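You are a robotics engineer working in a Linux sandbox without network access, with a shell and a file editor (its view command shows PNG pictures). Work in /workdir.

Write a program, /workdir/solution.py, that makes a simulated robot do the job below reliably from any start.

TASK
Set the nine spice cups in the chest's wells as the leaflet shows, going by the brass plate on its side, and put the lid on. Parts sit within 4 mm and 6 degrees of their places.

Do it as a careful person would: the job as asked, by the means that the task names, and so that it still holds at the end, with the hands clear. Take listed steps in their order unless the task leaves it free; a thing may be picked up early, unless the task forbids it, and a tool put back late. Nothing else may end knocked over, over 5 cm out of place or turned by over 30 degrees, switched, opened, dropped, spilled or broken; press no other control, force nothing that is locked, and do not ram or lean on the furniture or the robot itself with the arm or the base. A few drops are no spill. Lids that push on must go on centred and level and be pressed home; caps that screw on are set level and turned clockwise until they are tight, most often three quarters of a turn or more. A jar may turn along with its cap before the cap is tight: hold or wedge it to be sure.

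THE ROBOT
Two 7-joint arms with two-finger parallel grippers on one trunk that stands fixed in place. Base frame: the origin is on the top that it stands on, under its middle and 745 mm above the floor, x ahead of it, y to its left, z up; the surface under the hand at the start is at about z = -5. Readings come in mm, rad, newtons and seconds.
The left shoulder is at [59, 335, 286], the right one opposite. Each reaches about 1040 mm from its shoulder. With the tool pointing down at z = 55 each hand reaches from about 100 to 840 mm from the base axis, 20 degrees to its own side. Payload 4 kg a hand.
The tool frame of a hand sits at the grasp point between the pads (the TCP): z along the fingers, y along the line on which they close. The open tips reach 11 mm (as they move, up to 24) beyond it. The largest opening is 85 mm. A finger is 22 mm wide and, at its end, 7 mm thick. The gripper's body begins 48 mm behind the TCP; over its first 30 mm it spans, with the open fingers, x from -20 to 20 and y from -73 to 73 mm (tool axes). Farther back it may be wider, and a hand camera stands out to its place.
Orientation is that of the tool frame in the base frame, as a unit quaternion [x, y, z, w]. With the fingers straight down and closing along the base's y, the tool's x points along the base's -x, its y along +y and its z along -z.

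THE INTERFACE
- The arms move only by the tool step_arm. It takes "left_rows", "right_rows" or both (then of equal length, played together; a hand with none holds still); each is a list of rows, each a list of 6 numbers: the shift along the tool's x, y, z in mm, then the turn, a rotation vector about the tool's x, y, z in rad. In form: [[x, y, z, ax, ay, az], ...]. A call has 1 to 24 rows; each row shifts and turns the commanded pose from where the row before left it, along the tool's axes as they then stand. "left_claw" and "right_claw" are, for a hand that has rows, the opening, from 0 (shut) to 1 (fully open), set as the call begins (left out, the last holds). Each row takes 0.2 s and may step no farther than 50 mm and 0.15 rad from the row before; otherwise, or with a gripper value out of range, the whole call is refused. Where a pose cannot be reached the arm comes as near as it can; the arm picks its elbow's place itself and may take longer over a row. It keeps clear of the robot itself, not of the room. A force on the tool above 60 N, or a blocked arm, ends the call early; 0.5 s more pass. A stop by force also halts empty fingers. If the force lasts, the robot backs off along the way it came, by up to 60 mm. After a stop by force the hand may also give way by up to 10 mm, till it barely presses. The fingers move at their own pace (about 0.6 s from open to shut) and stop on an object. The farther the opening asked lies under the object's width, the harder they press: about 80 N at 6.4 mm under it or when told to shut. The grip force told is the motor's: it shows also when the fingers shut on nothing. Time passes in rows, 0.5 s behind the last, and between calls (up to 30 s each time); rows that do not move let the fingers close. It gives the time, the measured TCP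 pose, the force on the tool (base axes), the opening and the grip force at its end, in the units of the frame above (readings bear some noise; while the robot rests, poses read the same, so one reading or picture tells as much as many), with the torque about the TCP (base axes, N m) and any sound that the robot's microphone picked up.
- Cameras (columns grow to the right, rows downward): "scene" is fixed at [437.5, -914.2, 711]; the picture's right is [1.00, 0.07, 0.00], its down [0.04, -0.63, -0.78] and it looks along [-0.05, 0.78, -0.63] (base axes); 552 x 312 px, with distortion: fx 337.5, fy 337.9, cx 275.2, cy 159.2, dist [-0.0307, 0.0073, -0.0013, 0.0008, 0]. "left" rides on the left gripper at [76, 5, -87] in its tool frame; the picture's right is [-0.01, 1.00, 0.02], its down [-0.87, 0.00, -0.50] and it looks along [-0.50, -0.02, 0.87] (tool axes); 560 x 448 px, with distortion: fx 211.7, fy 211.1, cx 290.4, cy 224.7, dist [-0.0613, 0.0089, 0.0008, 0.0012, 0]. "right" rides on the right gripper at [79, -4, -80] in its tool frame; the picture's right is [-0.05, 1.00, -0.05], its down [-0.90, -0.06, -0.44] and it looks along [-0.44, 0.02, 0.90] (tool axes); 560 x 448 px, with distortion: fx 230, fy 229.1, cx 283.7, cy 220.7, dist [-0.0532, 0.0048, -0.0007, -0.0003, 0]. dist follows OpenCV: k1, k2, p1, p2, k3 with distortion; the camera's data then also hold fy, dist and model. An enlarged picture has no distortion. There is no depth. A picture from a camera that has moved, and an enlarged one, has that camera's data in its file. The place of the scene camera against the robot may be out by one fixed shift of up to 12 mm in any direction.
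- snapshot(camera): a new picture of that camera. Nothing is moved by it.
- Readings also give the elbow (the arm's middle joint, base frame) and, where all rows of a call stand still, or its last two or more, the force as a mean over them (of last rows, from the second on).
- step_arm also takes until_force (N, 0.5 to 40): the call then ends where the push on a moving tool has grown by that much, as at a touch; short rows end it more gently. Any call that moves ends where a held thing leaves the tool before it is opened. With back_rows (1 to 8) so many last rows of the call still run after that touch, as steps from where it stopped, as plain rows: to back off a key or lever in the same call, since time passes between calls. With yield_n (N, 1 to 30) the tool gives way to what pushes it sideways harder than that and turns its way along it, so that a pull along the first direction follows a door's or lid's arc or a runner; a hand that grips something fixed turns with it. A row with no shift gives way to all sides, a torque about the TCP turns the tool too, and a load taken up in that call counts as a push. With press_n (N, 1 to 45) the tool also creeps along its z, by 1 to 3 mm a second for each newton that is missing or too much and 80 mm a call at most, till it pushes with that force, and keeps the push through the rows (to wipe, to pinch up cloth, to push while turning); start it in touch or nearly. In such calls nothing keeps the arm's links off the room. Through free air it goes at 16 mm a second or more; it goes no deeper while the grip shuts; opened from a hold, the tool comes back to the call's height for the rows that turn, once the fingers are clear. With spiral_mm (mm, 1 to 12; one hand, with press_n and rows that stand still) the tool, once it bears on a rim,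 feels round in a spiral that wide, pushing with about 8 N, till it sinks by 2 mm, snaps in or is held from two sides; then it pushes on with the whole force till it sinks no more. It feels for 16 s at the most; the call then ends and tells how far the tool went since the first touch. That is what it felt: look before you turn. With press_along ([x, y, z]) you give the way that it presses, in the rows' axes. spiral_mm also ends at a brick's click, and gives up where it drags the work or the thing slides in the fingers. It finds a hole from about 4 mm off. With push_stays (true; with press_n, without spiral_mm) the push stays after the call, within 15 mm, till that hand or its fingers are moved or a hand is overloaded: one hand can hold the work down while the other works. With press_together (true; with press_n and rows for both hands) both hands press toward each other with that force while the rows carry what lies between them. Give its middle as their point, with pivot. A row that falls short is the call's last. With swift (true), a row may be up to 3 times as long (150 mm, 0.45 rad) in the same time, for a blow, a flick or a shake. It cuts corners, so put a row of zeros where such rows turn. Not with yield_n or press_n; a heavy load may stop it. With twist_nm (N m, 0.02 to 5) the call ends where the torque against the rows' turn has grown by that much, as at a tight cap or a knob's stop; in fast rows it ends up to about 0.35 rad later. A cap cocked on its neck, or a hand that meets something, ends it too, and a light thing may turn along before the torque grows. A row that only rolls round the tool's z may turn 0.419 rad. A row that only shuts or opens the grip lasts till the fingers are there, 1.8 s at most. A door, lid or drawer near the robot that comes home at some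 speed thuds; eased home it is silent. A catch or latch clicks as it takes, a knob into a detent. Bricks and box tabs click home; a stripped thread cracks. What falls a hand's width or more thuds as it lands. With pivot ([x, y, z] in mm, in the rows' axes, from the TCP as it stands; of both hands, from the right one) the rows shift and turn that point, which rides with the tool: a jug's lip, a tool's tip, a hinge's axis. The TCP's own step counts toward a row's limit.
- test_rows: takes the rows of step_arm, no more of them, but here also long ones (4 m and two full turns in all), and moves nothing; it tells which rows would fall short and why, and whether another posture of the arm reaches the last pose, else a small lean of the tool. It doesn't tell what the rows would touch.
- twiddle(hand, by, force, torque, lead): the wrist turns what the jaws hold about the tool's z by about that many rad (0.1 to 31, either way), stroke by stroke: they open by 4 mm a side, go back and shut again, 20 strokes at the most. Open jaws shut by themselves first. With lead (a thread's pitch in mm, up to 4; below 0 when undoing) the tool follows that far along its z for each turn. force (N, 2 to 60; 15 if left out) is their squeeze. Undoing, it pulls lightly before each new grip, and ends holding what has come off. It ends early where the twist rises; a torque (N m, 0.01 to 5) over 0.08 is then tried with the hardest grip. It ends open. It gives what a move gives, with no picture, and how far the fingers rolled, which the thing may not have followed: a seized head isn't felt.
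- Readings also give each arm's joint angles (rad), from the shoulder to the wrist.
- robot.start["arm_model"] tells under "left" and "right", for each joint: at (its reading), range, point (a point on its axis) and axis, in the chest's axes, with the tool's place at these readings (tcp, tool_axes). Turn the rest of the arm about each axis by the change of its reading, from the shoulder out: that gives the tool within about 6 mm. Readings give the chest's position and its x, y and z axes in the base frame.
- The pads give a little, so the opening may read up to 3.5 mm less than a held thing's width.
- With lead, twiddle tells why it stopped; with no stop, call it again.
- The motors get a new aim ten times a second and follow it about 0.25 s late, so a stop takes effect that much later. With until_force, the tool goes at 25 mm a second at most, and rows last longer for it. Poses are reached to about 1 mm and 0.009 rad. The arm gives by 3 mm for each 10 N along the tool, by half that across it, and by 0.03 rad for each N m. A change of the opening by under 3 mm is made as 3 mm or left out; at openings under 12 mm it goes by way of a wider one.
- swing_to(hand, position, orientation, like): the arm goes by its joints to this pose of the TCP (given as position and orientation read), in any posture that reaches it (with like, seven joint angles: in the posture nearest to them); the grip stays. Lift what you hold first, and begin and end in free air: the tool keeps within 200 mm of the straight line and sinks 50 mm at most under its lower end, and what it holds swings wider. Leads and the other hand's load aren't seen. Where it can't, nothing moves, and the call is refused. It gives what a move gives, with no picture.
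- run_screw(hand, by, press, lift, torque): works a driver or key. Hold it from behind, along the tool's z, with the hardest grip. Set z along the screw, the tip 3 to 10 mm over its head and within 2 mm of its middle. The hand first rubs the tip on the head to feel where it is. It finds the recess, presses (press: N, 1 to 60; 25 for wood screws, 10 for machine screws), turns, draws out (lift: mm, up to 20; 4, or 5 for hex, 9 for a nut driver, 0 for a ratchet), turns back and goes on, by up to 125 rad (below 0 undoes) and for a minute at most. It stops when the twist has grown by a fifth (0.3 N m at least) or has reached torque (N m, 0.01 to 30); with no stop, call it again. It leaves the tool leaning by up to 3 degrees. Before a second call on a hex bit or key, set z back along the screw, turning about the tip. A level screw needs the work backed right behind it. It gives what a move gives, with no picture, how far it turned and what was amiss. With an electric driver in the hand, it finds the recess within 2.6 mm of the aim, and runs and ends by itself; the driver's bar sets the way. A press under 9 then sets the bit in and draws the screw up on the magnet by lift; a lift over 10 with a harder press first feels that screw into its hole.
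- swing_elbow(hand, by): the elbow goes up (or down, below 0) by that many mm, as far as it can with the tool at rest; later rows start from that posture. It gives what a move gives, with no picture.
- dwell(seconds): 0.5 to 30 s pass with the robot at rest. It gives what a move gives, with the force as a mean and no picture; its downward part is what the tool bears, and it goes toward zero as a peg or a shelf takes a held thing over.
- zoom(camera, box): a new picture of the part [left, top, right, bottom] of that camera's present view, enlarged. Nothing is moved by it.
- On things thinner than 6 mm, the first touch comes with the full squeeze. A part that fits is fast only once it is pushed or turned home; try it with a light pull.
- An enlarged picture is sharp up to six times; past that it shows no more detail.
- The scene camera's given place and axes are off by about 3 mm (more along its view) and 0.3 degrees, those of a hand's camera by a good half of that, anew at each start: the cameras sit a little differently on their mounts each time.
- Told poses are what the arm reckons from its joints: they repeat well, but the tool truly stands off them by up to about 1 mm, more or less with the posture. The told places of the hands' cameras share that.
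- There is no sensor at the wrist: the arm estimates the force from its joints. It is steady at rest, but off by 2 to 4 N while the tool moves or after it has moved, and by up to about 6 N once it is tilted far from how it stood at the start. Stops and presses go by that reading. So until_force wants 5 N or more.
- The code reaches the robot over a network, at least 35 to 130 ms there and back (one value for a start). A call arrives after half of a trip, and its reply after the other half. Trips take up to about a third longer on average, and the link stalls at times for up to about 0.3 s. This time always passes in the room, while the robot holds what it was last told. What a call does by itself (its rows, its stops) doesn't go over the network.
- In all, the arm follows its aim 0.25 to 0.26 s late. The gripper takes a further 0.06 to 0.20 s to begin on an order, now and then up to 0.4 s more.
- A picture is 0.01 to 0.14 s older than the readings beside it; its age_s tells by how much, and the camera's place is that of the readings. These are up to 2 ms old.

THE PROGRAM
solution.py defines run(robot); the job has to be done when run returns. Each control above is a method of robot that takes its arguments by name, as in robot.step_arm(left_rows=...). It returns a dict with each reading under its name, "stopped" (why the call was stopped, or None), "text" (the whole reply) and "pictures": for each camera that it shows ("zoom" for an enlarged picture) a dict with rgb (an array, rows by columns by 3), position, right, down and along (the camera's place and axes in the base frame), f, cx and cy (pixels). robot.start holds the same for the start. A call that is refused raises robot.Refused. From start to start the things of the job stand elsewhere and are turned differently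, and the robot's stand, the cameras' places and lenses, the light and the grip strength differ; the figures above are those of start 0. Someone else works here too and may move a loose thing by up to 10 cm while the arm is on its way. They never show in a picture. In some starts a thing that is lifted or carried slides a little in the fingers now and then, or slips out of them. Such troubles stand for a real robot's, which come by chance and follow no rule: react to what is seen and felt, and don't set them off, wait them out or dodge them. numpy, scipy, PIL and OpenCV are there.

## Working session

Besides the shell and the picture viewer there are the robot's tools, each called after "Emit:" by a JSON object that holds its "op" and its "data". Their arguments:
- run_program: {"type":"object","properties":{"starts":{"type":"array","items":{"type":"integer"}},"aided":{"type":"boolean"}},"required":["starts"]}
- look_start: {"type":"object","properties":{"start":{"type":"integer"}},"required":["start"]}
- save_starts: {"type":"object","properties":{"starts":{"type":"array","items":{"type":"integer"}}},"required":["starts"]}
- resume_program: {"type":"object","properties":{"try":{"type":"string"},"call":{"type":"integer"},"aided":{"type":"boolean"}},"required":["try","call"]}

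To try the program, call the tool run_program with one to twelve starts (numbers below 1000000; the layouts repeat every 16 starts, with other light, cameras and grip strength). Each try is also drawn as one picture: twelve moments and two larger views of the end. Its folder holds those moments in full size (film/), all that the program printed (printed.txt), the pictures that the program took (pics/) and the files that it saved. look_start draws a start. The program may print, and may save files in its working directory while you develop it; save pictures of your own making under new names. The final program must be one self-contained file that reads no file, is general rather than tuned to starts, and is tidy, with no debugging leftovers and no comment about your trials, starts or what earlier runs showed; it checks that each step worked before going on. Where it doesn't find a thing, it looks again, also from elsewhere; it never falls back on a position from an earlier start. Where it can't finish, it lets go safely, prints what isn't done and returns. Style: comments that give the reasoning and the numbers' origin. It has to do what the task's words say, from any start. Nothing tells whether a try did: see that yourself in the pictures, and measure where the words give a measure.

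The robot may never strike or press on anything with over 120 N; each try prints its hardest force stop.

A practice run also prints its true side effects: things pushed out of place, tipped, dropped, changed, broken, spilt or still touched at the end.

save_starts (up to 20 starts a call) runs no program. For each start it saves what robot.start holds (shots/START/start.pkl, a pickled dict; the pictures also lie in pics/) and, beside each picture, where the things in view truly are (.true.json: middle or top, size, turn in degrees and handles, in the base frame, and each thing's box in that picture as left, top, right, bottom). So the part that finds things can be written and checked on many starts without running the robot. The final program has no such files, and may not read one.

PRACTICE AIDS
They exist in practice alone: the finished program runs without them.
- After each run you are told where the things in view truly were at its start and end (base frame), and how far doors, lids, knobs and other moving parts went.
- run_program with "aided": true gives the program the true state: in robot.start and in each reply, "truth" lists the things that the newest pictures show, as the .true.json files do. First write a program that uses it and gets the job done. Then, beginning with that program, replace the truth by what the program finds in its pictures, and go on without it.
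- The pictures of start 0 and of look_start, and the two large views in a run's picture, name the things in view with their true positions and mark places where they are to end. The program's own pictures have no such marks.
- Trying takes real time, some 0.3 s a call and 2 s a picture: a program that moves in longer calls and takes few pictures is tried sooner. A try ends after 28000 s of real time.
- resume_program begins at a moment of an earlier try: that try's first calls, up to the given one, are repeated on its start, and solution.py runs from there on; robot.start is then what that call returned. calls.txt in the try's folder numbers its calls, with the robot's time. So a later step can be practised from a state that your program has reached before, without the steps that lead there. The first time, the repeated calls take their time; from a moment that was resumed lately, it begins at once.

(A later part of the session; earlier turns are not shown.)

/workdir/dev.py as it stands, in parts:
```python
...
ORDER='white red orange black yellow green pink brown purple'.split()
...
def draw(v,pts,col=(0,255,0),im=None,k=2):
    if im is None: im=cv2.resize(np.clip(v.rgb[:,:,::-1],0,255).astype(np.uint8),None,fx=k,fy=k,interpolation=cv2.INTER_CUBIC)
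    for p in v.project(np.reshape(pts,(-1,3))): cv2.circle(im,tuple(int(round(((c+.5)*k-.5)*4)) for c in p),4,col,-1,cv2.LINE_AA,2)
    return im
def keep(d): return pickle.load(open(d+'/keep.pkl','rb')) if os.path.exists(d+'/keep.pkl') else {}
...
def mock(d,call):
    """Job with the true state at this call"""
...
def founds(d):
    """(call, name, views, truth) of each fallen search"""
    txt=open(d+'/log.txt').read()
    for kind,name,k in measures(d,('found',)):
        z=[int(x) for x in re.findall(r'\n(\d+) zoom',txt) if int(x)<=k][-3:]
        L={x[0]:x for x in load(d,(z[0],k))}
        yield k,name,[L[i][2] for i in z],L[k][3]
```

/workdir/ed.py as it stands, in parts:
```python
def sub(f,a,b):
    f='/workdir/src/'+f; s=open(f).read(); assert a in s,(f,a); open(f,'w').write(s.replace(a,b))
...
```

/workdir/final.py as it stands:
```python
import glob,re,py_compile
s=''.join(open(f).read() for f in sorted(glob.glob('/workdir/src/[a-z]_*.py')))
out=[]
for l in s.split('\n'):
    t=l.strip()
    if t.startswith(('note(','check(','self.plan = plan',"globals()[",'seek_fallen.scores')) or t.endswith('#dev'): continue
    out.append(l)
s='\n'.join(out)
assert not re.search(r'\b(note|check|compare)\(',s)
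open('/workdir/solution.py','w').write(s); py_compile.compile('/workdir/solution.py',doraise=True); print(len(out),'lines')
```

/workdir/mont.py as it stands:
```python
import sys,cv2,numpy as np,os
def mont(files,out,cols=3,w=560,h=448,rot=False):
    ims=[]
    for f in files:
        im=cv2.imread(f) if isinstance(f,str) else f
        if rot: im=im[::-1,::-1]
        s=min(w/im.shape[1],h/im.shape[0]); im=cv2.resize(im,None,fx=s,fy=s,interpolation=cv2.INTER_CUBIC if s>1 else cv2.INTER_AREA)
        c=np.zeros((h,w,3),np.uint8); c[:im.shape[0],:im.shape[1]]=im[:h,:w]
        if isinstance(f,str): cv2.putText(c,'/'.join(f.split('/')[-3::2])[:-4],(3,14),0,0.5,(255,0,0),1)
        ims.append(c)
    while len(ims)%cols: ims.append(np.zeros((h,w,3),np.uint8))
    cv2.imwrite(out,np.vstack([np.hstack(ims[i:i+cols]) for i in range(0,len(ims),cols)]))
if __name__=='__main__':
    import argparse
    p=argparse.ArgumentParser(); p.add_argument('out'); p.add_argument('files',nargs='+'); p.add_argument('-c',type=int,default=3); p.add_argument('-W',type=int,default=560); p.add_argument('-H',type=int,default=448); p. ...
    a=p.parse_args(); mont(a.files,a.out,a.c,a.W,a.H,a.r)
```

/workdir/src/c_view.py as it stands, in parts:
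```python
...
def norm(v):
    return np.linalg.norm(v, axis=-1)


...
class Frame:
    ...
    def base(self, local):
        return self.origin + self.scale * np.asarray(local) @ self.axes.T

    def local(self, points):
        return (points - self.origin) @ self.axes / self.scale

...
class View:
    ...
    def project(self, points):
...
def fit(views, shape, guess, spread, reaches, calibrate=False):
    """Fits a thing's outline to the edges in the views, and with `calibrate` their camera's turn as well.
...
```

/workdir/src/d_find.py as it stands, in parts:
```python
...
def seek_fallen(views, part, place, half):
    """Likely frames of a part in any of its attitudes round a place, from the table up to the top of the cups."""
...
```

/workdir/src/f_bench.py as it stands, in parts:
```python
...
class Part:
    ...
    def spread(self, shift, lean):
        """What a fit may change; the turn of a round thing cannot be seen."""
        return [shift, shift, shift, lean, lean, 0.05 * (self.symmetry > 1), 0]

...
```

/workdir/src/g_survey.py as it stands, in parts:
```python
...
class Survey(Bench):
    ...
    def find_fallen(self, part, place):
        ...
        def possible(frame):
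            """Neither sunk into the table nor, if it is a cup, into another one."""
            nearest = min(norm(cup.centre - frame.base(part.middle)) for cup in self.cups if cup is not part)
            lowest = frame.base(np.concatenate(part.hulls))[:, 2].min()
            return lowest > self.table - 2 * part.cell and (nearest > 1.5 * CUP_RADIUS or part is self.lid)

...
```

```bash
cd /workdir && python3 final.py && cat src/logger.py src/inject.py && cat ff_.py && cat dev.py events.py
```

```text
1500 lines

_ORDER='white red orange black yellow green pink brown purple'.split()
def _key(n): return 'lid' if 'lid' in n else 'chest' if 'wooden' in n else n.split()[0]
class _Spy:
    def __init__(s, robot):
        s._r = robot; s.start = robot.start; s.Refused = robot.Refused; s._n = 0; s._f = open('log.txt', 'w'); s._log = [('start', {}, robot.start)]
        s._T = {_key(t['name']): t for t in robot.start.get('truth', [])}; s._now=dict(s._T); s._keep={}
    def note(s, *a):
        def f(x):
            if isinstance(x,Frame): return f"[{np.round(x.origin,1).tolist()} yaw {np.degrees(x.yaw):.1f} lean {np.degrees(x.lean):.1f}]"
            return x if isinstance(x,str) or x is None else np.round(np.array(x,float),3).tolist()
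        print('#', *map(f,a), file=s._f, flush=True)
    def __getattr__(s, name):
        fn = getattr(s._r, name)
        def call(**kw):
            s._n += 1
            try: r = _inject(s,fn,kw) if name=='step_arm' and '_inject' in globals() else fn(**kw)
            except s._r.Refused as e:
                print(s._n, name, 'REFUSED', e, file=s._f, flush=True); s._log.append((name, kw, str(e))); raise
            s._log.append((name, kw, r))
            h = kw.get('hand') or ('left' if 'left_rows' in kw else 'right')
            a = {k: (len(v) if k.endswith('rows') and hasattr(v, '__len__') else v if isinstance(v, (str,bool)) else np.round(v, 2).tolist()) for k, v in kw.items() if k not in ('like','orientation','position')}
            msg = f"{s._n} {name} {a}".replace("'", "")
            if 'clock' in r:
                msg += f" t={r['clock']} p={r[h+'_position']} F={r[h+'_wrist_force']} g={r[h+'_finger_gap']}/{r[h+'_finger_force']} q={np.round(r[h+'_joint angles'],1).tolist()}".replace(', ',',')
            ex = [l for l in r['text'].split('\n') if not l.startswith(('left_', 'right_', 'chest', 'clock', 'taken')) and 'joints allow' not in l and 'of its own' not in l]
            if ex: msg += ' !! ' + ' | '.join(ex)[:200]
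            for t in r.get('truth', []):
                k=_key(t['name']); o = s._T.get(k); s._now[k]=t
                if o is None or np.abs(np.subtract(o['centre'], t['centre'])).max() > 1 or abs(o['tilt'] - t['tilt']) > 0:
                    msg += f"\n      > {k} {t['centre']} yaw {t['yaw']} tilt {t['tilt']}"; s._T[k] = t
            print(msg, file=s._f, flush=True)
            return {k:v for k,v in r.items() if k!='truth'}
        return call

def compare(J):
    T=_spy._now
    _spy._keep.update(mounts={a.name:a.mount for a in J.arms},table=J.table,scale=J.scale,plan=getattr(J,'plan',None),cups=[(c.frame.origin,c.colour) for c in J.cups],
        **{k:(f.origin,f.axes,f.scale) for k,f in (('chest',J.chest),('lid',J.lid and J.lid.frame),('sheet',J.sheet)) if f})
    if not T or not J.chest: return
    e=[J.cups[k].frame.origin[:2]-T[n]['centre'][:2] for k,n in enumerate(_ORDER[:len(J.cups)])]
    msg=f"survey t={J.arms[0].readings['clock']} chest {np.round(J.chest.origin-np.r_[T['chest']['centre'][:2],T['chest']['foot_top_z'][0]],1)} yaw {wrap(np.degrees(J.chest.yaw)-T['chest']['yaw'],360):.1f} cups {np.round(norm(np.array(e)),1) if e else None}"
    print(msg); note(msg)

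def check(part, frame):
    T=_spy._now
    if not T: return
    k='chest' if part=='chest' else 'lid' if part is _job.lid else _ORDER[_job.cups.index(part)]
    h={'chest':14,'lid':29.2}.get(k,21)
    note('   err',k,np.round(frame.base(h*UP)-T[k]['centre'],1),'yaw',round(wrap(np.degrees(frame.yaw)-T[k]['yaw'],90),1) if h!=21 else '','tilt',T[k]['tilt'])

_run = run
def run(robot):
    import pickle
    spy = globals()['_spy'] = _Spy(robot)
    globals()['note'] = spy.note
    try: _run(spy)
    except Exception:
        import traceback; t=traceback.format_exc(); print(t[-500:]); note(t)
    finally:
        for n,kw,r in spy._log:
            if isinstance(r,dict):
                for p in r.get('pictures',{}).values(): p.pop('rgb',None)
        pickle.dump(spy._log, open('log.pkl', 'wb')); pickle.dump(spy._keep, open('keep.pkl','wb'))

_INJECT=dict(p=1.0,lid=2)
def _inject(s,fn,kw):
    """drop what is carried, somewhere along a carry"""
    J=globals().get('_job'); h='left' if 'left_rows' in kw else 'right'; arm=J and J.arms[h=='right']; rows=np.array(kw[h+'_rows'])
    if not hasattr(_inject,'rng'): _inject.rng=np.random.default_rng(int(abs(s.start['left_position'][0])*10)); _inject.n={}
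    part=arm and arm.held
    if not part or len(kw)>1 or abs(rows[:,:2]).sum()<90 or len(rows)<6: return fn(**kw)
    n=_inject.n[id(part)]=_inject.n.get(id(part),0)+1; rng=_inject.rng
    if (n>_INJECT['lid']) if part is J.lid else (n>1 or rng.random()>_INJECT['p']): return fn(**kw)
    f=arm.tool; good=[]
    for k,row in enumerate(rows):
        f=f.stepped(row); p=f.base([0,0,12]); dd=min(norm((c.rim-p)[:2]) for c in J.cups if c is not part)
        if k and (part is J.lid or 20<dd<44 or (abs(J.chest.local(p)[:2]).max()<125 and dd>20)): good.append(k)
    k=int(rng.choice(good)) if good else 1
    r=fn(**{h+'_rows':rows[:k].tolist()})
    if r['stopped']: return r
    r=fn(**{h+'_rows':rows[k:k+3].tolist(),h+'_claw':(part.width+8)/85})
    r['text']+='\nINJECTED left the tool'; r['stopped']='injected'
    return r
from dev import *
import dev
for d in sys.argv[1:]:
  for n,(k,name,views,T) in enumerate(founds(d)):
    t=T[name]; tab=keep(d)['table']
    v=views[0]; a=v.camera.axes@np.r_[(v.size/2-v.centre)/v.focal,1]; place=v.camera.origin+a*(tab+21-v.camera.origin[2])/a[2]; place[2]=tab
    off=abs(place-t['centre'])[:2].max()
    if off>130 and n%3: continue
    J,T=mock(d,k); part=J.lid if name=='lid' else J.cups[ORDER.index(name)]
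    it=iter(views); res=[]
    class A:
        def zoom(*a): return next(it)
    J.look=lambda *a,**k:(A,None); dev.note=lambda *a:res.append(a); t0=time.time()
    try: J.find_fallen(part,place)
    except StopIteration: pass
    _,f,s=res[0]; print(d[-2:],k,name,'off',round(off),'share %.2f'%s,'e',round(norm(f.base([0,0,29.2 if name=='lid' else 21])-t['centre'])),'lean',round(np.degrees(f.lean)),t['tilt'],round(time.time()-t0),'s',flush=True)
import pickle,glob,os,time,sys
exec(''.join(open(f).read() for f in sorted(glob.glob('/workdir/src/[a-z]_*.py'))))
import mont
np.set_printoptions(precision=2,suppress=True,linewidth=220)
ORDER='white red orange black yellow green pink brown purple'.split()
def key(n): return 'lid' if 'lid' in n else 'chest' if 'wooden' in n else n.split()[0]
def load(d,only=None):
    """[(call index, call name, View, truth)] of a logged run"""
    log=pickle.load(open(d+'/log.pkl','rb')); out=[]; T={}; K=keep(d)
    files=dict(zip([i for i,(n,kw,r) in enumerate(log) if n in('snapshot','zoom') and isinstance(r,dict)],sorted(glob.glob(d+'/pics/*.png'),key=lambda f:int(f.split('/')[-1].split('_')[0]))[3:]))
    for i,(n,kw,r) in enumerate(log):
        if not isinstance(r,dict): continue
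        if 'clock' in r: st=r
        T={**T,**{key(t['name']):t for t in r.get('truth',[])}}
        if n in('snapshot','zoom') and kw['camera']!='scene' and (only is None or only[0]-12<=i<=only[1]):
            p=list(r['pictures'].values())[0]
            if 'rgb' not in p: p['rgb']=cv2.imread(files[i])[:,:,::-1]
            h=kw['camera']; v=View(list(r['pictures'].values())[0],h,Frame(st[h+'_position'],Rotation.from_quat(st[h+'_orientation']).as_matrix()),st[h+'_finger_gap'],K.get('mounts',{}).get(h,np.zeros(6))); v.force=st[h+'_finger_force']
            if n=='snapshot': v.rgb*=WHITE/v.brightest(grid(np.arange(120,560,15),np.arange(-560,660,15),[-5])); wide=v
            else:
                try: l,t,rr,b=kw['box']; v.rgb*=wide.rgb[t:b,l:rr].mean((0,1))/v.rgb.mean((0,1))
                except UnboundLocalError: continue
            out.append((i,n,v,T))
    return out
def draw(v,pts,col=(0,255,0),im=None,k=2):
    if im is None: im=cv2.resize(np.clip(v.rgb[:,:,::-1],0,255).astype(np.uint8),None,fx=k,fy=k,interpolation=cv2.INTER_CUBIC)
    for p in v.project(np.reshape(pts,(-1,3))): cv2.circle(im,tuple(int(round(((c+.5)*k-.5)*4)) for c in p),4,col,-1,cv2.LINE_AA,2)
    return im
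def keep(d): return pickle.load(open(d+'/keep.pkl','rb')) if os.path.exists(d+'/keep.pkl') else {}
import re
def measures(d,kinds=('part',)):
    """(kind, name, call index of the zoom) for each logged measurement"""
    out=[]
    for l in open(d+'/log.txt'):
        m=re.match(r'(\d+) ',l)
        if m: n=int(m[1])
        m=re.match(r'# (hover|part|chest|lid|seated|found) ',l)
        if m: k=m[1]
        m=re.match(r'#    err (\w+) ',l)
        if m and k in kinds: out.append((k,m[1],n))
    return out
def true_cup(t,sc): return Frame.upright(t['centre'],t['centre'][2]-21*sc,0,sc)
def drops(d):
    """(name, place, [zoom views], truth) after each forced drop"""
    txt=open(d+'/log.txt').read()
    for m in re.finditer(r'# DROP (\w+) (\[.*\])',txt):
        z=[int(x) for x in re.findall(r'\n(\d+) zoom',txt[m.end():])[:2]]
        L={x[0]:x for x in load(d,(z[0],z[1]))}
        yield m[1],np.array(eval(m[2])),[L[i][2] for i in z],[L[i][3] for i in z]
def note(*a): pass
def check(*a): pass
def mock(d,call):
    """Job with the true state at this call"""
    log=pickle.load(open(d+'/log.pkl','rb')); K=keep(d); T={}
    class R: start=log[0][2]
    J=Job(R)
    for n,kw,r in log[:call+1]:
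        if isinstance(r,dict):
            T.update({key(t['name']):t for t in r.get('truth',[])})
            if 'clock' in r: J.arms[0].readings.update(r)
    J.table,J.scale=K['table'],K['scale']; J.chest,J.sheet,J.lid=Frame(*K['chest']),Frame(*K['sheet']),Lid(Frame(*K['lid']))
    for k,n in enumerate(ORDER):
        c=Cup(true_cup(T[n],J.scale),K['cups'][k][1]); c.spot=K['cups'][k][0]; c.seat=WELLS[k]+WELL_FLOOR*UP; c.name=n
        c.seated=norm(c.frame.origin-J.chest.base(c.seat))<5; J.cups.append(c)
    tr=J.travel; J.travel=lambda *a:None; J.choose_rests(); J.travel=tr
    return J,T
def founds(d):
    """(call, name, views, truth) of each fallen search"""
    txt=open(d+'/log.txt').read()
    for kind,name,k in measures(d,('found',)):
        z=[int(x) for x in re.findall(r'\n(\d+) zoom',txt) if int(x)<=k][-3:]
        L={x[0]:x for x in load(d,(z[0],k))}
        yield k,name,[L[i][2] for i in z],L[k][3]
"""Summarise what truly happened in aided runs: slips, slides, shoves, final state."""
import pickle,sys,glob,numpy as np
from scipy.spatial.transform import Rotation
ORDER='white red orange black yellow green pink brown purple'.split()
def key(n): return 'lid' if 'lid' in n else 'chest' if 'wooden' in n else n.split()[0]
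def verdict(T):
    C=T['chest']; sc=C['size'][0]/216; a=np.radians(C['yaw']); R=np.array([[np.cos(a),-np.sin(a)],[np.sin(a),np.cos(a)]]); bad=[]; z0=C['centre'][2]-14*sc
    for k,n in enumerate(ORDER):
        e=np.array(T[n]['centre'])-np.r_[C['centre'][:2]+R@[(k%3-1)*64*sc,(1-k//3)*64*sc+.5],z0+27*sc]
        if np.abs(e).max()>2.9 or T[n]['tilt']>3: bad.append((n,np.round(e).tolist(),T[n]['tilt']))
    e=np.array(T['lid']['centre'])-np.r_[C['centre'][:2],z0+50.5*sc]
    return bad,'lid',np.round(e,1).tolist(),(T['lid']['yaw']-C['yaw']+45)%90-45,T['lid']['tilt']
if __name__=='__main__':
  for d in sys.argv[1:]:
    log=pickle.load(open(d+'/log.pkl','rb')); T={key(t['name']):t for t in log[0][2]['truth']}; print('==',d); prev=log[0][2]; rel={}
    for i,(n,kw,r) in enumerate(log):
        if not isinstance(r,dict): print(i,'refused',r[:100]); continue
        st=r if 'clock' in r else prev
        if r['stopped'] and 'as was asked' not in r['stopped']: print(' ',i,'t',st['clock'],'STOP',r['stopped'][:70])
        if n=='step_arm' and 'out of reach' in r['text']: print(' ',i,'REACH')
        for t in r.get('truth',[]):
            k=key(t['name']); c=np.array(t['centre']); held=None; T.setdefault(k,t)
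            for h in ('left','right'):
                if st[h+'_finger_force']>3 and st[h+'_finger_gap']>8 and np.linalg.norm(c-st[h+'_position'])<50: held=h
            if held:
                x=Rotation.from_quat(st[held+'_orientation']).inv().apply(c-st[held+'_position'])
                if k in rel and (np.abs(x-rel[k][0]).max()>1.6 or abs(t['tilt']-rel[k][1])>1): print(' ',i,'t',st['clock'],'slide',k,np.round(x-rel[k][0],1),'tilt',t['tilt'],'F',st[held+'_wrist_force'])
                rel[k]=(x,t['tilt'])
            else:
                if np.abs(c-T[k]['centre']).max()>4 or abs(t['tilt']-T[k]['tilt'])>3: print(' ',i,'t',st['clock'],'fell' if k in rel else 'moved',k,T[k]['centre'],'->',t['centre'],'yaw',T[k]['yaw'],t['yaw'],'tilt',t['tilt'])
                rel.pop(k,None)
            T[k]=t
        prev=st
    print('  end',*verdict(T))
```

Emit:
{"op": "run_program", "data": {"starts": [101,102]}}

```text
start 101: the program ran to its end; ended at 364 s after 295 calls; force stops 0; side effects: none; picture: runs/015_start101/film.png
truly, at the start (base frame, mm): wooden spice chest middle [367.0, -60.0, 11.0], turned -102.0 degrees; yellow turmeric cup middle [400.0, 272.0, 18.0], turned -53.0 degrees; red chilli powder cup middle [409.0, 408.0, 18.0], turned -126.0 degrees; black mustard seed cup middle [557.0, 266.0, 18.0], turned 55.0 degrees; brown cumin cup middle [495.0, 157.0, 18.0], turned -102.0 degrees; white urad dal cup middle [385.0, 178.0, 18.0], turned -87.0 degrees; green cardamom cup middle [232.0, 354.0, 18.0], turned -128.0 degrees; orange masoor dal cup middle [534.0, 378.0, 18.0], turned 49.0 degrees; pink rock salt cup middle [281.0, 237.0, 18.0], turned -92.0 degrees; purple dried kokum cup middle [162.0, 130.0, 18.0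], turned 119.0 degrees; spice chest lid middle [283.0, -380.0, 26.0], turned -77.0 degrees; leaflet middle [601.0, -142.0, 140.0], turned -94.0 degrees
truly, at the end (base frame, mm): wooden spice chest middle [368.0, -61.0, 11.0], turned -102.0 degrees; yellow turmeric cup middle [369.0, -61.0, 23.0], turned -24.0 degrees; red chilli powder cup middle [428.0, -73.0, 23.0], turned -107.0 degrees; black mustard seed cup middle [382.0, -3.0, 23.0], turned 3.0 degrees; brown cumin cup middle [310.0, -48.0, 23.0], turned -80.0 degrees; white urad dal cup middle [439.0, -15.0, 23.0], turned -94.0 degrees; green cardamom cup middle [356.0, -119.0, 23.0], turned -60.0 degrees; orange masoor dal cup middle [415.0, -131.0, 23.0], turned 11.0 degrees; pink rock salt cup middle [324.0, 10.0, 23.0], turned -92.0 degrees; purple dried kokum cup middle [299.0, -106.0, 23.0], turned 112.0 degrees; spice chest lid middle [370.0, -62.0, 45.0], turned -102.0 degrees
The nine cups are in their wells and the lid is on.

start 102: the program ran to its end; ended at 360 s after 296 calls; force stops 0; side effects: none; picture: runs/015_start102/film.png
truly, at the start (base frame, mm): wooden spice chest middle [424.0, -52.0, 4.0], turned -173.0 degrees; yellow turmeric cup middle [353.0, 162.0, 12.0], turned 69.0 degrees; red chilli powder cup middle [418.0, 232.0, 12.0], turned 81.0 degrees; black mustard seed cup middle [248.0, 176.0, 12.0], turned -69.0 degrees; brown cumin cup middle [338.0, 232.0, 12.0], turned -30.0 degrees; white urad dal cup middle [102.0, 192.0, 12.0], turned -18.0 degrees; green cardamom cup middle [342.0, 367.0, 12.0], turned -61.0 degrees; orange masoor dal cup middle [245.0, 298.0, 12.0], turned -12.0 degrees; pink rock salt cup middle [228.0,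 -41.0, 12.0], turned -76.0 degrees; purple dried kokum cup middle [510.0, 260.0, 12.0], turned -175.0 degrees; spice chest lid middle [391.0, -363.0, 20.0], turned 76.0 degrees; leaflet middle [678.0, -34.0, 123.0], turned -77.0 degrees
truly, at the end (base frame, mm): wooden spice chest middle [425.0, -52.0, 4.0], turned -173.0 degrees; yellow turmeric cup middle [425.0, -53.0, 18.0], turned 107.0 degrees; red chilli powder cup middle [434.0, -118.0, 18.0], turned 81.0 degrees; black mustard seed cup middle [491.0, -45.0, 18.0], turned -107.0 degrees; brown cumin cup middle [419.0, 12.0, 18.0], turned -37.0 degrees; white urad dal cup middle [498.0, -109.0, 18.0], turned -15.0 degrees; green cardamom cup middle [361.0, -61.0, 18.0], turned -61.0 degrees; orange masoor dal cup middle [368.0, -125.0, 18.0], turned -71.0 degrees; pink rock salt cup middle [483.0, 21.0, 18.0], turned -46.0 degrees; purple dried kokum cup middle [354.0, 4.0, 18.0], turned 169.0 degrees; spice chest lid middle [427.0, -52.0, 42.0], turned 97.0 degrees
The nine cups are in their wells and the lid is on.
```

View /workdir/runs/015_start101/film.png

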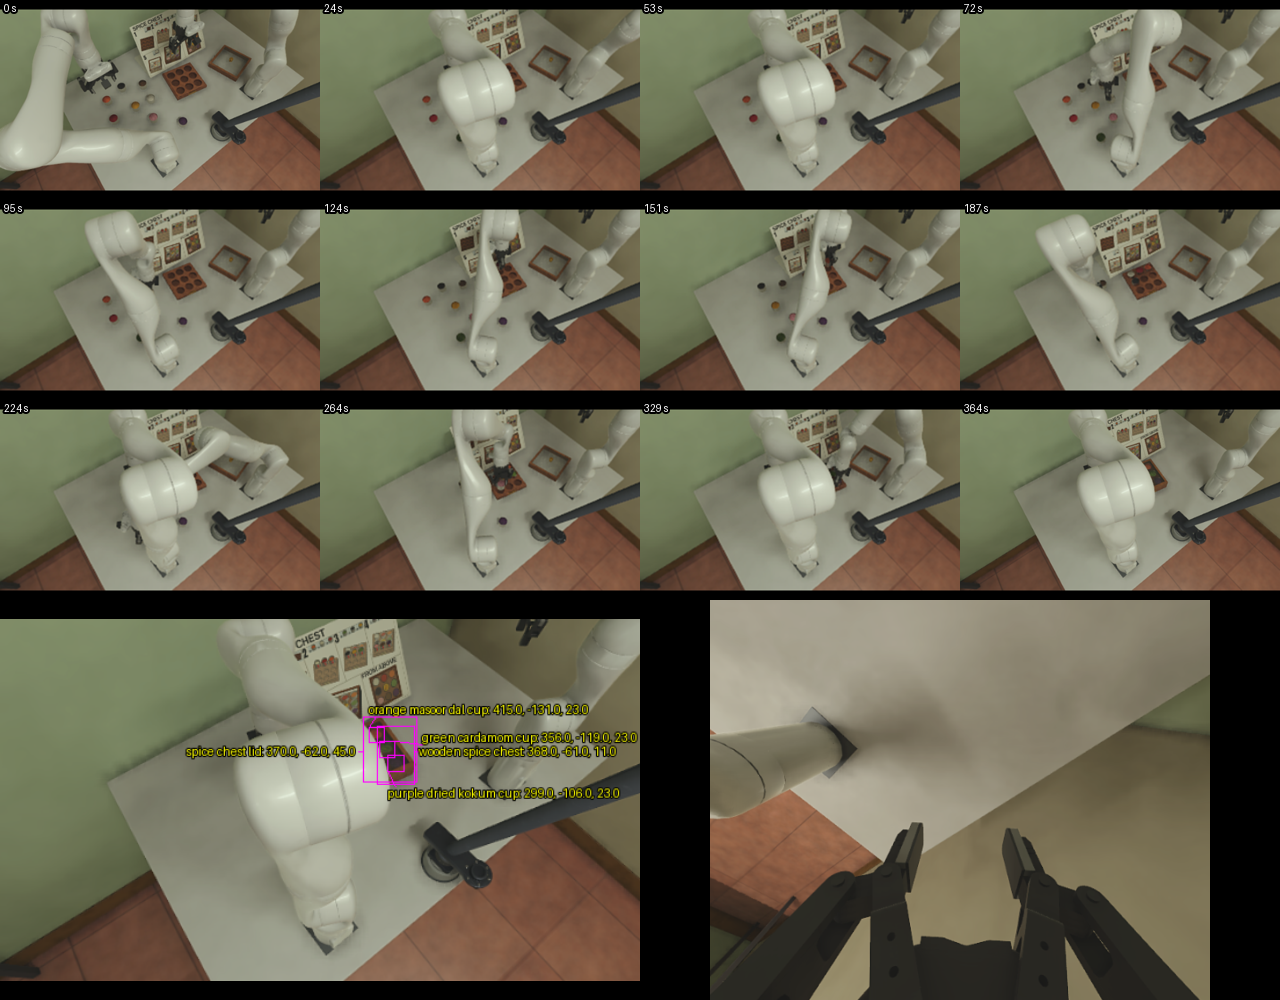

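```bash
cd /workdir && ls runs/015_start101 && cat runs/015_start101/printed.txt && head -5 runs/015_start101/calls.txt && ls runs/ | tail -30 && du -sh runs && df -h . | tail -1; cat lg.sh ev.sh ed.py
```

```text
calls.txt
film
film.png
pics
printed.txt
solution.py
The nine cups are in their wells and the lid is on.
1 1.2 s step_arm
2 2.5 s step_arm
3 4.7 s swing_to
4 9.9 s swing_to
5 10.0 s snapshot
007_start6
007_start9
008_start10
008_start11
009_start10
009_start11
009_start12
009_start13
010_start10
010_start11
010_start12
010_start13
011_start14
011_start15
011_start16
011_start18
012_start18
012_start19
012_start21
012_start22
012_start23
012_start24
013_start22
013_start24
014_start24
014_start25
014_start26
014_start28
015_start101
015_start102
1.8G	runs
/dev/vda        252G  3.2G   78G   4% /
#!/bin/bash
# lg.sh run from to : compact log between call numbers
awk -v a=$2 -v b=$3 '/^[0-9]+ /{n=$1} n>=a&&n<=b' /workdir/runs/$1/log.txt | grep -v -E '^[0-9]+ (snapshot|zoom)' | sed -E 's/ q=\[[^]]*\]//; s/step_arm //; s/_rows//; s/stopped in row ([0-9]+) \((left|right) hand\): the force on the tool changed.*/TOUCH \1/; s/until_force/uf/; s/([0-9]\.[0-9][0-9])[0-9]/\1/g; s/, /,/g' | cut -c1-190
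#!/bin/bash
# recovery story of a run
python3 - "$@" <<'PY'
import sys,re
for d in sys.argv[1:]:
    print('==',d); on=False; n=0; show=False
    for l in open('/workdir/runs/'+d+'/log.txt'):
        l=l.rstrip(); m=re.match(r'(\d+) ',l)
        if m: n=m[1]
        if 'INJECTED' in l or 'left the tool' in l or 'SETBACK' in l: on=True
        if l.startswith('# part'): on=False
        if not on: continue
        if m and not('claw' in l and 'g=' in l and 0 or 'stopped' in l): continue
        if l.startswith('#    err') and not show: continue
        show=l.startswith(('# found','# lid','# final'))
        if l.startswith('# colour'): l='colour %.2f'%min(eval(l[9:]))
        l=re.sub(r'(\d\.\d\d)\d',r'\1',l); l=re.sub(r'(\d\d)\.\d+',r'\1',l); l=re.sub(r' q=\[.*?\]','',l).replace(', ',',').replace('# ','').strip()
        print(n,l[:135])
PY
def sub(f,a,b):
    f='/workdir/src/'+f; s=open(f).read(); assert a in s,(f,a); open(f,'w').write(s.replace(a,b))
def cut(f,a,b,new):
    f='/workdir/src/'+f; s=open(f).read(); i=s.index(a); j=s.index(b,i) if b else len(s); open(f,'w').write(s[:i]+new+s[j:])
```

```bash
cd /workdir && cat > tmp/t.py <<'E'
from dev import *
import dev
for d,calls in (('runs/014_start25',(773,796)),('runs/014_start28',(643,)),('runs/013_start22',None)):
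  for n,(k,name,views,T) in enumerate(founds(d)):
    if name!='lid': continue
    t=T[name]; tab=keep(d)['table']
    v=views[0]; a=v.camera.axes@np.r_[(v.size/2-v.centre)/v.focal,1]; place=v.camera.origin+a*(tab+21-v.camera.origin[2])/a[2]; place[2]=tab
    print(d,k,place,t)
E
python3 - < tmp/t.py; ./ev.sh 014_start25 | tail -22;  ./ev.sh 014_start28 | tail -14
```

```text
runs/014_start25 773 [341.4  101.93  -7.5 ] {'name': 'spice chest lid', 'centre': [354.0, 49.0, 46.0], 'size': [215.0, 215.0, 59.0], 'yaw': -97.0, 'tilt': 13, 'foot_top_z': [-7.0, 99.0]}
runs/014_start25 796 [380.53 138.14  -7.5 ] {'name': 'spice chest lid', 'centre': [363.0, 93.0, 46.0], 'size': [215.0, 215.0, 59.0], 'yaw': -101.0, 'tilt': 13, 'foot_top_z': [-7.0, 99.0]}
runs/014_start28 643 [ 396.48 -130.56   -6.87] {'name': 'spice chest lid', 'centre': [376.0, -219.0, 50.0], 'size': [224.0, 224.0, 61.0], 'yaw': -5.0, 'tilt': 13, 'foot_top_z': [-7.0, 108.0]}
runs/013_start22 407 [443.68 -45.23 -10.61] {'name': 'spice chest lid', 'centre': [418.0, -107.0, 51.0], 'size': [220.0, 220.0, 60.0], 'yaw': 94.0, 'tilt': 13, 'foot_top_z': [-10.0, 112.0]}
721 > purple [224,338,79] yaw 71 tilt 0
722 > purple [464,230,80] yaw 71 tilt 0
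759 > lid [354,49,46] yaw -97 tilt 13
759 SETBACK it slipped out of the fingers
762 lid [[346,50,-7.1] yaw -2.4 lean 0.0] 0.41
762 err lid [-8.0,1.8,-24] yaw 4.6 tilt 13
773 found [[354,56,17] yaw 83 lean 13] 0.88
773 err lid [-0.4,0.4,0.0] yaw 0.1 tilt 13
773 plan [2.38,2.49] left [353,47,77,1.97,0.0] [382,193,76,1.73,0.0]
778 hover [[354,55,18] yaw 83 lean 13] [0.29,-0.39,0.51] 0.95
782 > lid [353,42,112] yaw -96 tilt 0
783 > lid [363,93,46] yaw -101 tilt 13
783 SETBACK it slipped out of the fingers
786 lid [[153,120,-8.2] yaw 84 lean 0.0] 0.14
786 err lid [-209,27,-25] yaw 5.6 tilt 13
796 found [[363,100,17] yaw 78 lean 13] 0.89
796 err lid [-0.7,1.1,0.1] yaw -0.1 tilt 13
796 plan [2.45,2.72] left [361,92,77,1.24,0.0] [382,193,76,1.08,0.0]
800 hover [[363,99,18] yaw 78 lean 13] [0.17,-0.78,0.64] 0.98
803 > lid [361,94,46] yaw -101 tilt 13
804 > lid [361,87,111] yaw -100 tilt 0
805 > lid [383,195,87] yaw -110 tilt 0
594 plan [5.39,9.56] left [419,160,37,2.74,0.0] [300,-175,43,3.79,0.0]
598 hover [[419,161,-6.3] yaw 0.0 lean 0.0] [0.21,0.25,-0.54] 0.88
602 > purple [419,162,82] yaw -24 tilt 1
603 > purple [299,-175,81] yaw 35 tilt 0
631 > lid [376,-219,50] yaw -5.0 tilt 13
631 SETBACK it slipped out of the fingers
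634 lid [[384,85,-6.9] yaw 84 lean 0.0] 0.20
634 err lid [8.2,304,-26] yaw -0.5 tilt 13
643 found [[375,-212,21] yaw 85 lean 12] 0.90
643 err lid [-0.4,-0.1,1.2] yaw 0.6 tilt 13
643 plan [2.31,2.31] left [375,-221,83,2.67,0.0] [371,-116,79,2.65,0.0]
648 hover [[375,-212,21] yaw 85 lean 12] [0.43,0.05,-0.55] 0.93
652 > lid [376,-226,117] yaw -4.0 tilt 0
653 > lid [372,-118,93] yaw -5.0 tilt 1
```

```bash
cd /workdir && cat > tmp/t.py <<'E'
from dev import *
import dev
for d in ('runs/014_start25','runs/014_start28','runs/013_start22'):
  for n,(k,name,views,T) in enumerate(founds(d)):
    if name!='lid': continue
    t=T[name]; tab=keep(d)['table']
    v=views[0]; a=v.camera.axes@np.r_[(v.size/2-v.centre)/v.focal,1]; place=v.camera.origin+a*(tab+21-v.camera.origin[2])/a[2]; place[2]=tab
    J,T=mock(d,k); part=J.lid
    t0=time.time(); G=seek_fallen(views,part,place,130); print(d,k,len(G),time.time()-t0)
    for i,g in enumerate(G[:8]):
        f,s=fit(views, part.silhouette, g, part.spread(4, 0.2), (2 * part.cell, 3, 1.5))
        print('  ',i,g.base([0,0,29.2])-t['centre'],round(np.degrees(g.lean)),'low',round(g.base(np.concatenate(part.hulls))[:,2].min()-tab,1),'->',round(s,2),f.base([0,0,29.2])-t['centre'],round(np.degrees(f.lean)),round(f.base(np.concatenate(part.hulls))[:,2].min()-tab,1))
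E
python3 - < tmp/t.py; diff <(cat src_bak2/d_find.py) src/d_find.py | head -80
```

```text
runs/014_start25 773 34 4.019264221191406
   0 [ 1.16  0.56 -8.78] 14 low -18.4 -> 0.89 [ 0.08  0.81 -0.91] 13 -1.8
   1 [ 33.71 138.23 -23.53] 7 low -17.5 -> 0.42 [ 33.45 143.06 -28.1 ] 7 -23.0
   2 [ -7.6  -48.42  -3.53] 7 low 5.5 -> 0.49 [ -5.35 -43.67 -11.36] 13 -12.2
   3 [ 19.6   56.41 -18.78] 14 low -27.6 -> 0.24 [ 19.74  60.87 -14.74] 10 -11.9
   4 [ 18.45  72.09 -23.53] 7 low -17.2 -> 0.25 [ 18.36  73.97 -20.49] 8 -14.8
   5 [18.69 69.18 -9.18] 21 low -36.5 -> 0.25 [17.58 68.39 -3.95] 19 -25.9
   6 [13.69 64.18  5.82] 21 low -21.5 -> 0.29 [11.17 62.35 10.47] 22 -17.3
   7 [ 8.45 77.09 21.47] 7 low 27.4 -> 0.29 [ 8.51 78.15 16.95] 5 32.3
runs/014_start25 796 23 3.90853214263916
   0 [-3.71 -2.23  1.22] 14 low -7.1 -> 0.83 [-1.    1.71 -1.27] 13 -1.8
   1 [ 28.11  96.35 -23.53] 7 low -13.7 -> 0.38 [ 27.87 101.18 -26.18] 8 -19.2
   2 [29.41 93.62 10.82] 21 low -10.4 -> 0.31 [28.02 93.59 11.51] 21 -13.0
   3 [ 52.53  82.46 -13.78] 14 low -25.0 -> 0.23 [ 54.16  82.58 -13.79] 13 -24.4
   4 [ 76.24 -23.61  15.82] 21 low -3.0 -> 0.18 [ 78.97 -24.61  15.64] 22 -1.7
   5 [ 76.29 -17.23  -3.78] 14 low -13.4 -> 0.32 [ 71.26 -12.43   1.07] 14 -4.4
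   6 [-78.76   6.39  15.82] 21 low -8.0 -> 0.15 [-82.26   7.    13.96] 22 -12.0
   7 [ 45.33 163.62 -13.78] 14 low -25.0 -> 0.23 [ 46.66 165.52 -16.49] 14 -28.2
runs/014_start28 643 31 4.038585186004639
   0 [-4.52 -4.45 -6.29] 14 low -11.2 -> 0.58 [-4.65 -2.91 -3.5 ] 14 -7.6
   1 [  1.89  98.77 -21.03] 7 low -12.8 -> 0.35 [  0.36 100.18 -18.29] 8 -16.5
   2 [ 5.48 76.99 23.97] 7 low 33.9 -> 0.28 [ 8.63 79.55 30.26] 9 34.0
   3 [ 9.13 50.89 28.71] 14 low 17.4 -> 0.38 [ 7.41 53.35 20.77] 13 12.9
   4 [ 69.34   2.54 -21.03] 7 low -15.9 -> 0.22 [ 69.16   3.45 -21.  ] 8 -18.3
   5 [ 49.09  89.4  -21.73] 21 low -43.0 -> 0.19 [ 47.77  87.07 -23.09] 20 -40.4
   6 [-62.22  39.47 -21.29] 14 low -35.7 -> 0.21 [-60.26  40.94 -17.22] 14 -32.6
   7 [-46.56  22.2   28.27] 21 low -4.4 -> 0.18 [-45.48  22.56  30.66] 22 -5.2
runs/013_start22 407 20 4.0172624588012695
   0 [ 0.68 -0.9  -1.89] 14 low 2.6 -> 0.74 [0.83 0.66 1.96] 12 5.7
   1 [  5.1   57.99 -31.65] 7 low -15.6 -> 0.47 [  5.36  57.37 -35.97] 6 -19.8
   2 [ 39.44  44.4  -26.89] 14 low -29.5 -> 0.32 [ 38.    47.   -25.59] 15 -30.3
   3 [ 65.68  32.81 -32.3 ] 21 low -37.4 -> 0.35 [ 68.22  31.24 -35.74] 24 -46.3
   4 [69.52 35.8  -2.3 ] 21 low -15.8 -> 0.26 [71.65 35.33 -0.42] 21 -12.8
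   5 [  1.92  99.4  -21.89] 14 low -22.1 -> 0.17 [  0.33 101.24 -21.76] 12 -12.8
   6 [  8.99 129.61  -2.3 ] 21 low -23.7 -> 0.16 [  7.82 130.57   2.64] 22 -22.0
   7 [-16.89 108.65  -2.3 ] 21 low -19.6 -> 0.19 [-13.63 107.03  -1.6 ] 22 -22.5
66c66
<     """The middles of level rings at this height, with their scores, the clearest first."""
---
>     """The middles of level rings at this height, the clearest first."""
77,79c77
<     score = fuse(views, points, roundness, 0)
<     best = peaks(score, 2.2 * radius / cell)
<     return points[best], score[best]
---
>     return points[peaks(fuse(views, points, roundness, 0), 2.2 * radius / cell)]
82,86c80,85
< def seek_fallen(views, place, half, scale):
<     """Likely frames of cups in any attitude round a place on the table, up to the height of one cup on another."""
<     cell, rim = 3.0, 12    # a cup reaches 12 cells from its middle
<     space = np.stack([level_map(around(place, half + rim * cell), place[2] + cell * k, cell) for k in range(7 - rim, 26 + rim)])
<     angles = [np.array([edge_angles(view.colour(level)) * view.shows(level) for level in space], np.complex64) for view in views]
---
> def seek_fallen(views, part, place, half):
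>     """Likely frames of a part in any of its attitudes round a place, from the table up to the top of the cups."""
>     upright, cell = Frame(-part.frame.scale * part.middle, np.eye(3), part.frame.scale), part.cell
>     rim = int(part.extent / cell) + 1
>     space = np.stack([level_map(around(place, half + rim * cell), place[2] + z, cell)
>                       for z in np.arange(19 - rim * cell, 77 + rim * cell, cell)])
88,103c87,103
<     best, attitude = np.zeros(middles.shape[:3]), np.zeros(middles.shape)
<     for lean in np.radians(np.arange(0, 91, 15)):
<         for way in circle(int(23.5 * np.sin(lean)) + 1):
<             cup, score = cup_frame(np.zeros(3), turn(lean * way), scale), 0
<             for view, seen in zip(views, angles):
<                 eye = view.camera.origin - place
<                 outline = cup_outline(cup.local(eye), bare=True)[::2]
<                 tangents = outline[:, 3:6] @ cup.axes.T
<                 # An outline that runs along the line of sight shows little.
<                 weights = norm(np.cross(tangents, unit(eye))) ** 4
<                 wanted = -np.exp(-2j * bearing(tangents - eye * tangents[:, 2:] / eye[2])) * weights / weights.sum() / len(views)
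<                 shifted = np.lib.stride_tricks.sliding_window_view(seen, best.shape)
<                 for (x, y, z), angle in zip(np.rint(cup.base(outline[:, :3]) / cell).astype(int) + rim, wanted.tolist()):
<                     score += (shifted[z, x, y] * angle).real
<             attitude[score > best] = lean * way
<             best = np.maximum(best, score)
---
>     best, attitude = np.zeros(middles.shape[:3]), np.zeros(middles.shape[:3], int)
>     angles = [np.array([edge_angles(view.colour(level)) * view.shows(level) for level in space], np.complex64) for view in views]
>     frames = [Frame(axes @ upright.origin, axes, upright.scale) for axes in part.attitudes]
>     for index, frame in enumerate(frames):
>         score = 0
>         for view, seen in zip(views, angles):
>             eye = view.camera.origin - place
>             outline = part.silhouette(frame.local(eye))
>             outline = outline[::len(outline) // 45 + 1]
>             tangents = outline[:, 3:6] @ frame.axes.T
>             weights = norm(np.cross(tangents, unit(eye))) ** 4    # an edge along the line of sight shows little
>             wanted = -np.exp(-2j * bearing(tangents - eye * tangents[:, 2:] / eye[2])) * weights / weights.sum() / len(views)
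>             shifted = np.lib.stride_tricks.sliding_window_view(seen, best.shape)
>             for (x, y, z), angle in zip(np.rint(frame.base(outline[:, :3]) / cell).astype(int) + rim, wanted.tolist()):
>                 score += (shifted[z, x, y] * angle).real
>         attitude[score > best] = index
>         best = np.maximum(best, score)
105,106c105,116
<     seek_fallen.scores = best[found]
<     return [cup_frame(middle, turn(vector), scale) for middle, vector in zip(middles[found], attitude[found])]
---
>     return [Frame(middle + frames[k].origin, frames[k].axes, upright.scale) for middle, k in zip(middles[found], attitude[found])]
> 
> 
> def fit_fallen(views, part, guesses, possible):
>     """The best possible fit from the guesses. The best few are rocked and fitted anew, as a fit may stop at a wrong lean."""
>     done, fresh = [(part.frame, 0)], []
>     for _ in range(3):
>         fits = [fit(views, part.silhouette, guess, part.spread(4, 0.2), (2 * part.cell, 3, 1.5)) for guess in guesses]
>         fresh = sorted(fresh + [entry for entry in fits if possible(entry[0])], key=lambda entry: -entry[1])
>         guesses = [frame.rocked(part.middle, rock) for frame, _ in fresh[:4] for rock in part.rocks]
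>         done, fresh = done + fresh[:4], fresh[4:]
>     return best_of(done)
186a197,207
> 
> 
> def mouth_up(view, cup):
>     """Whether the mouth is at the upper end of the frame. Of the end that shows, a base shades evenly and a mouth doesn't."""
>     upper = cup.local(view.camera.origin)[2] > CUP_HEIGHT / 2
```

```bash
cd /workdir && python3 - <<'E'
from ed import *
sub('g_survey.py','"""Neither sunk into the table nor, if it is a cup, into another one."""','"""Not sunk into the table by more than a coarse guess is off, nor, if it is a cup, into another one."""')
sub('g_survey.py','lowest > self.table - 2 * part.cell and','lowest > self.table - part.extent / 4 and')
E
cat > tmp/t.py <<'E'
from dev import *
import dev
d='runs/014_start24'
done=set()
for n,(k,name,views,T) in enumerate(founds(d)):
    if k not in (108,125) or k in done: continue
    done.add(k)
    t=T[name]; tab=keep(d)['table']
    v=views[0]; a=v.camera.axes@np.r_[(v.size/2-v.centre)/v.focal,1]; place=v.camera.origin+a*(tab+21-v.camera.origin[2])/a[2]; place[2]=tab
    J,T=mock(d,k); part=J.cups[ORDER.index(name)]
    print(t,place,T['purple']['centre'])
    t0=time.time(); G=seek_fallen(views,part,place,130); print(d,k,len(G),time.time()-t0)
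    ims=[]
    for i,g in enumerate(G[:60]):
        if norm(g.base(part.middle)-t['centre'])>20: continue
        f,s=fit(views, part.silhouette, g, part.spread(4, 0.2), (2 * part.cell, 3, 1.5))
        print('  ',i,g.base(part.middle)-t['centre'],g.axes[:,2],'->',round(s,2),f.base(part.middle)-t['centre'],f.axes[:,2])
        if not ims:
          for v in views:
            im=draw(v,f.base(part.silhouette(f.local(v.camera.origin))[:,:3]),k=3); c=(v.project(np.array(t['centre']))*3).astype(int)
            im=cv2.copyMakeBorder(im,200,200,200,200,cv2.BORDER_CONSTANT); ims.append(im[c[1]:c[1]+400,c[0]:c[0]+400])
    cv2.imwrite(f'tmp/ff{k}.png',np.hstack(ims))
cv2.imwrite('tmp/ff.png',np.vstack([cv2.imread(f'tmp/ff{k}.png') for k in (108,125)]))
E
python3 - < tmp/t.py
```

```text
{'name': 'white urad dal cup', 'centre': [375.0, -75.0, 18.0], 'size': [50.0, 50.0, 42.0], 'yaw': 22.0, 'tilt': 90, 'foot_top_z': [-14.0, 50.0]} [358.49 -81.22  -7.42] [424.0, -63.0, 14.0]
runs/014_start24 108 174 2.4694406986236572
   8 [-2.51 -4.22 -3.42] [-0.86 -0.06  0.5 ] -> 0.47 [-1.04 -2.2  -5.63] [-0.9  -0.17  0.39]
   10 [ 9.49  4.78 11.58] [ 0.26 -0.97  0.  ] -> 0.47 [9.25 3.98 7.39] [ 0.27 -0.96  0.04]
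   33 [-17.51  -1.22   8.58] [ 1. -0.  0.] -> 0.32 [-15.03  -0.3   10.21] [0.99 0.05 0.15]
{'name': 'white urad dal cup', 'centre': [375.0, -75.0, 18.0], 'size': [50.0, 50.0, 42.0], 'yaw': 22.0, 'tilt': 90, 'foot_top_z': [-14.0, 50.0]} [388.05 -77.01  -7.42] [424.0, -63.0, 14.0]
runs/014_start24 125 187 2.4848880767822266
   6 [ 0.05 -0.01 -6.42] [-0.26  0.97  0.  ] -> 0.82 [-0.29  0.01  0.16] [-0.38  0.93 -0.01]
   10 [-5.95 -6.01 14.58] [-0.84 -0.48  0.26] -> 0.39 [-3.14 -5.44 14.02] [-0.81 -0.55  0.2 ]
```

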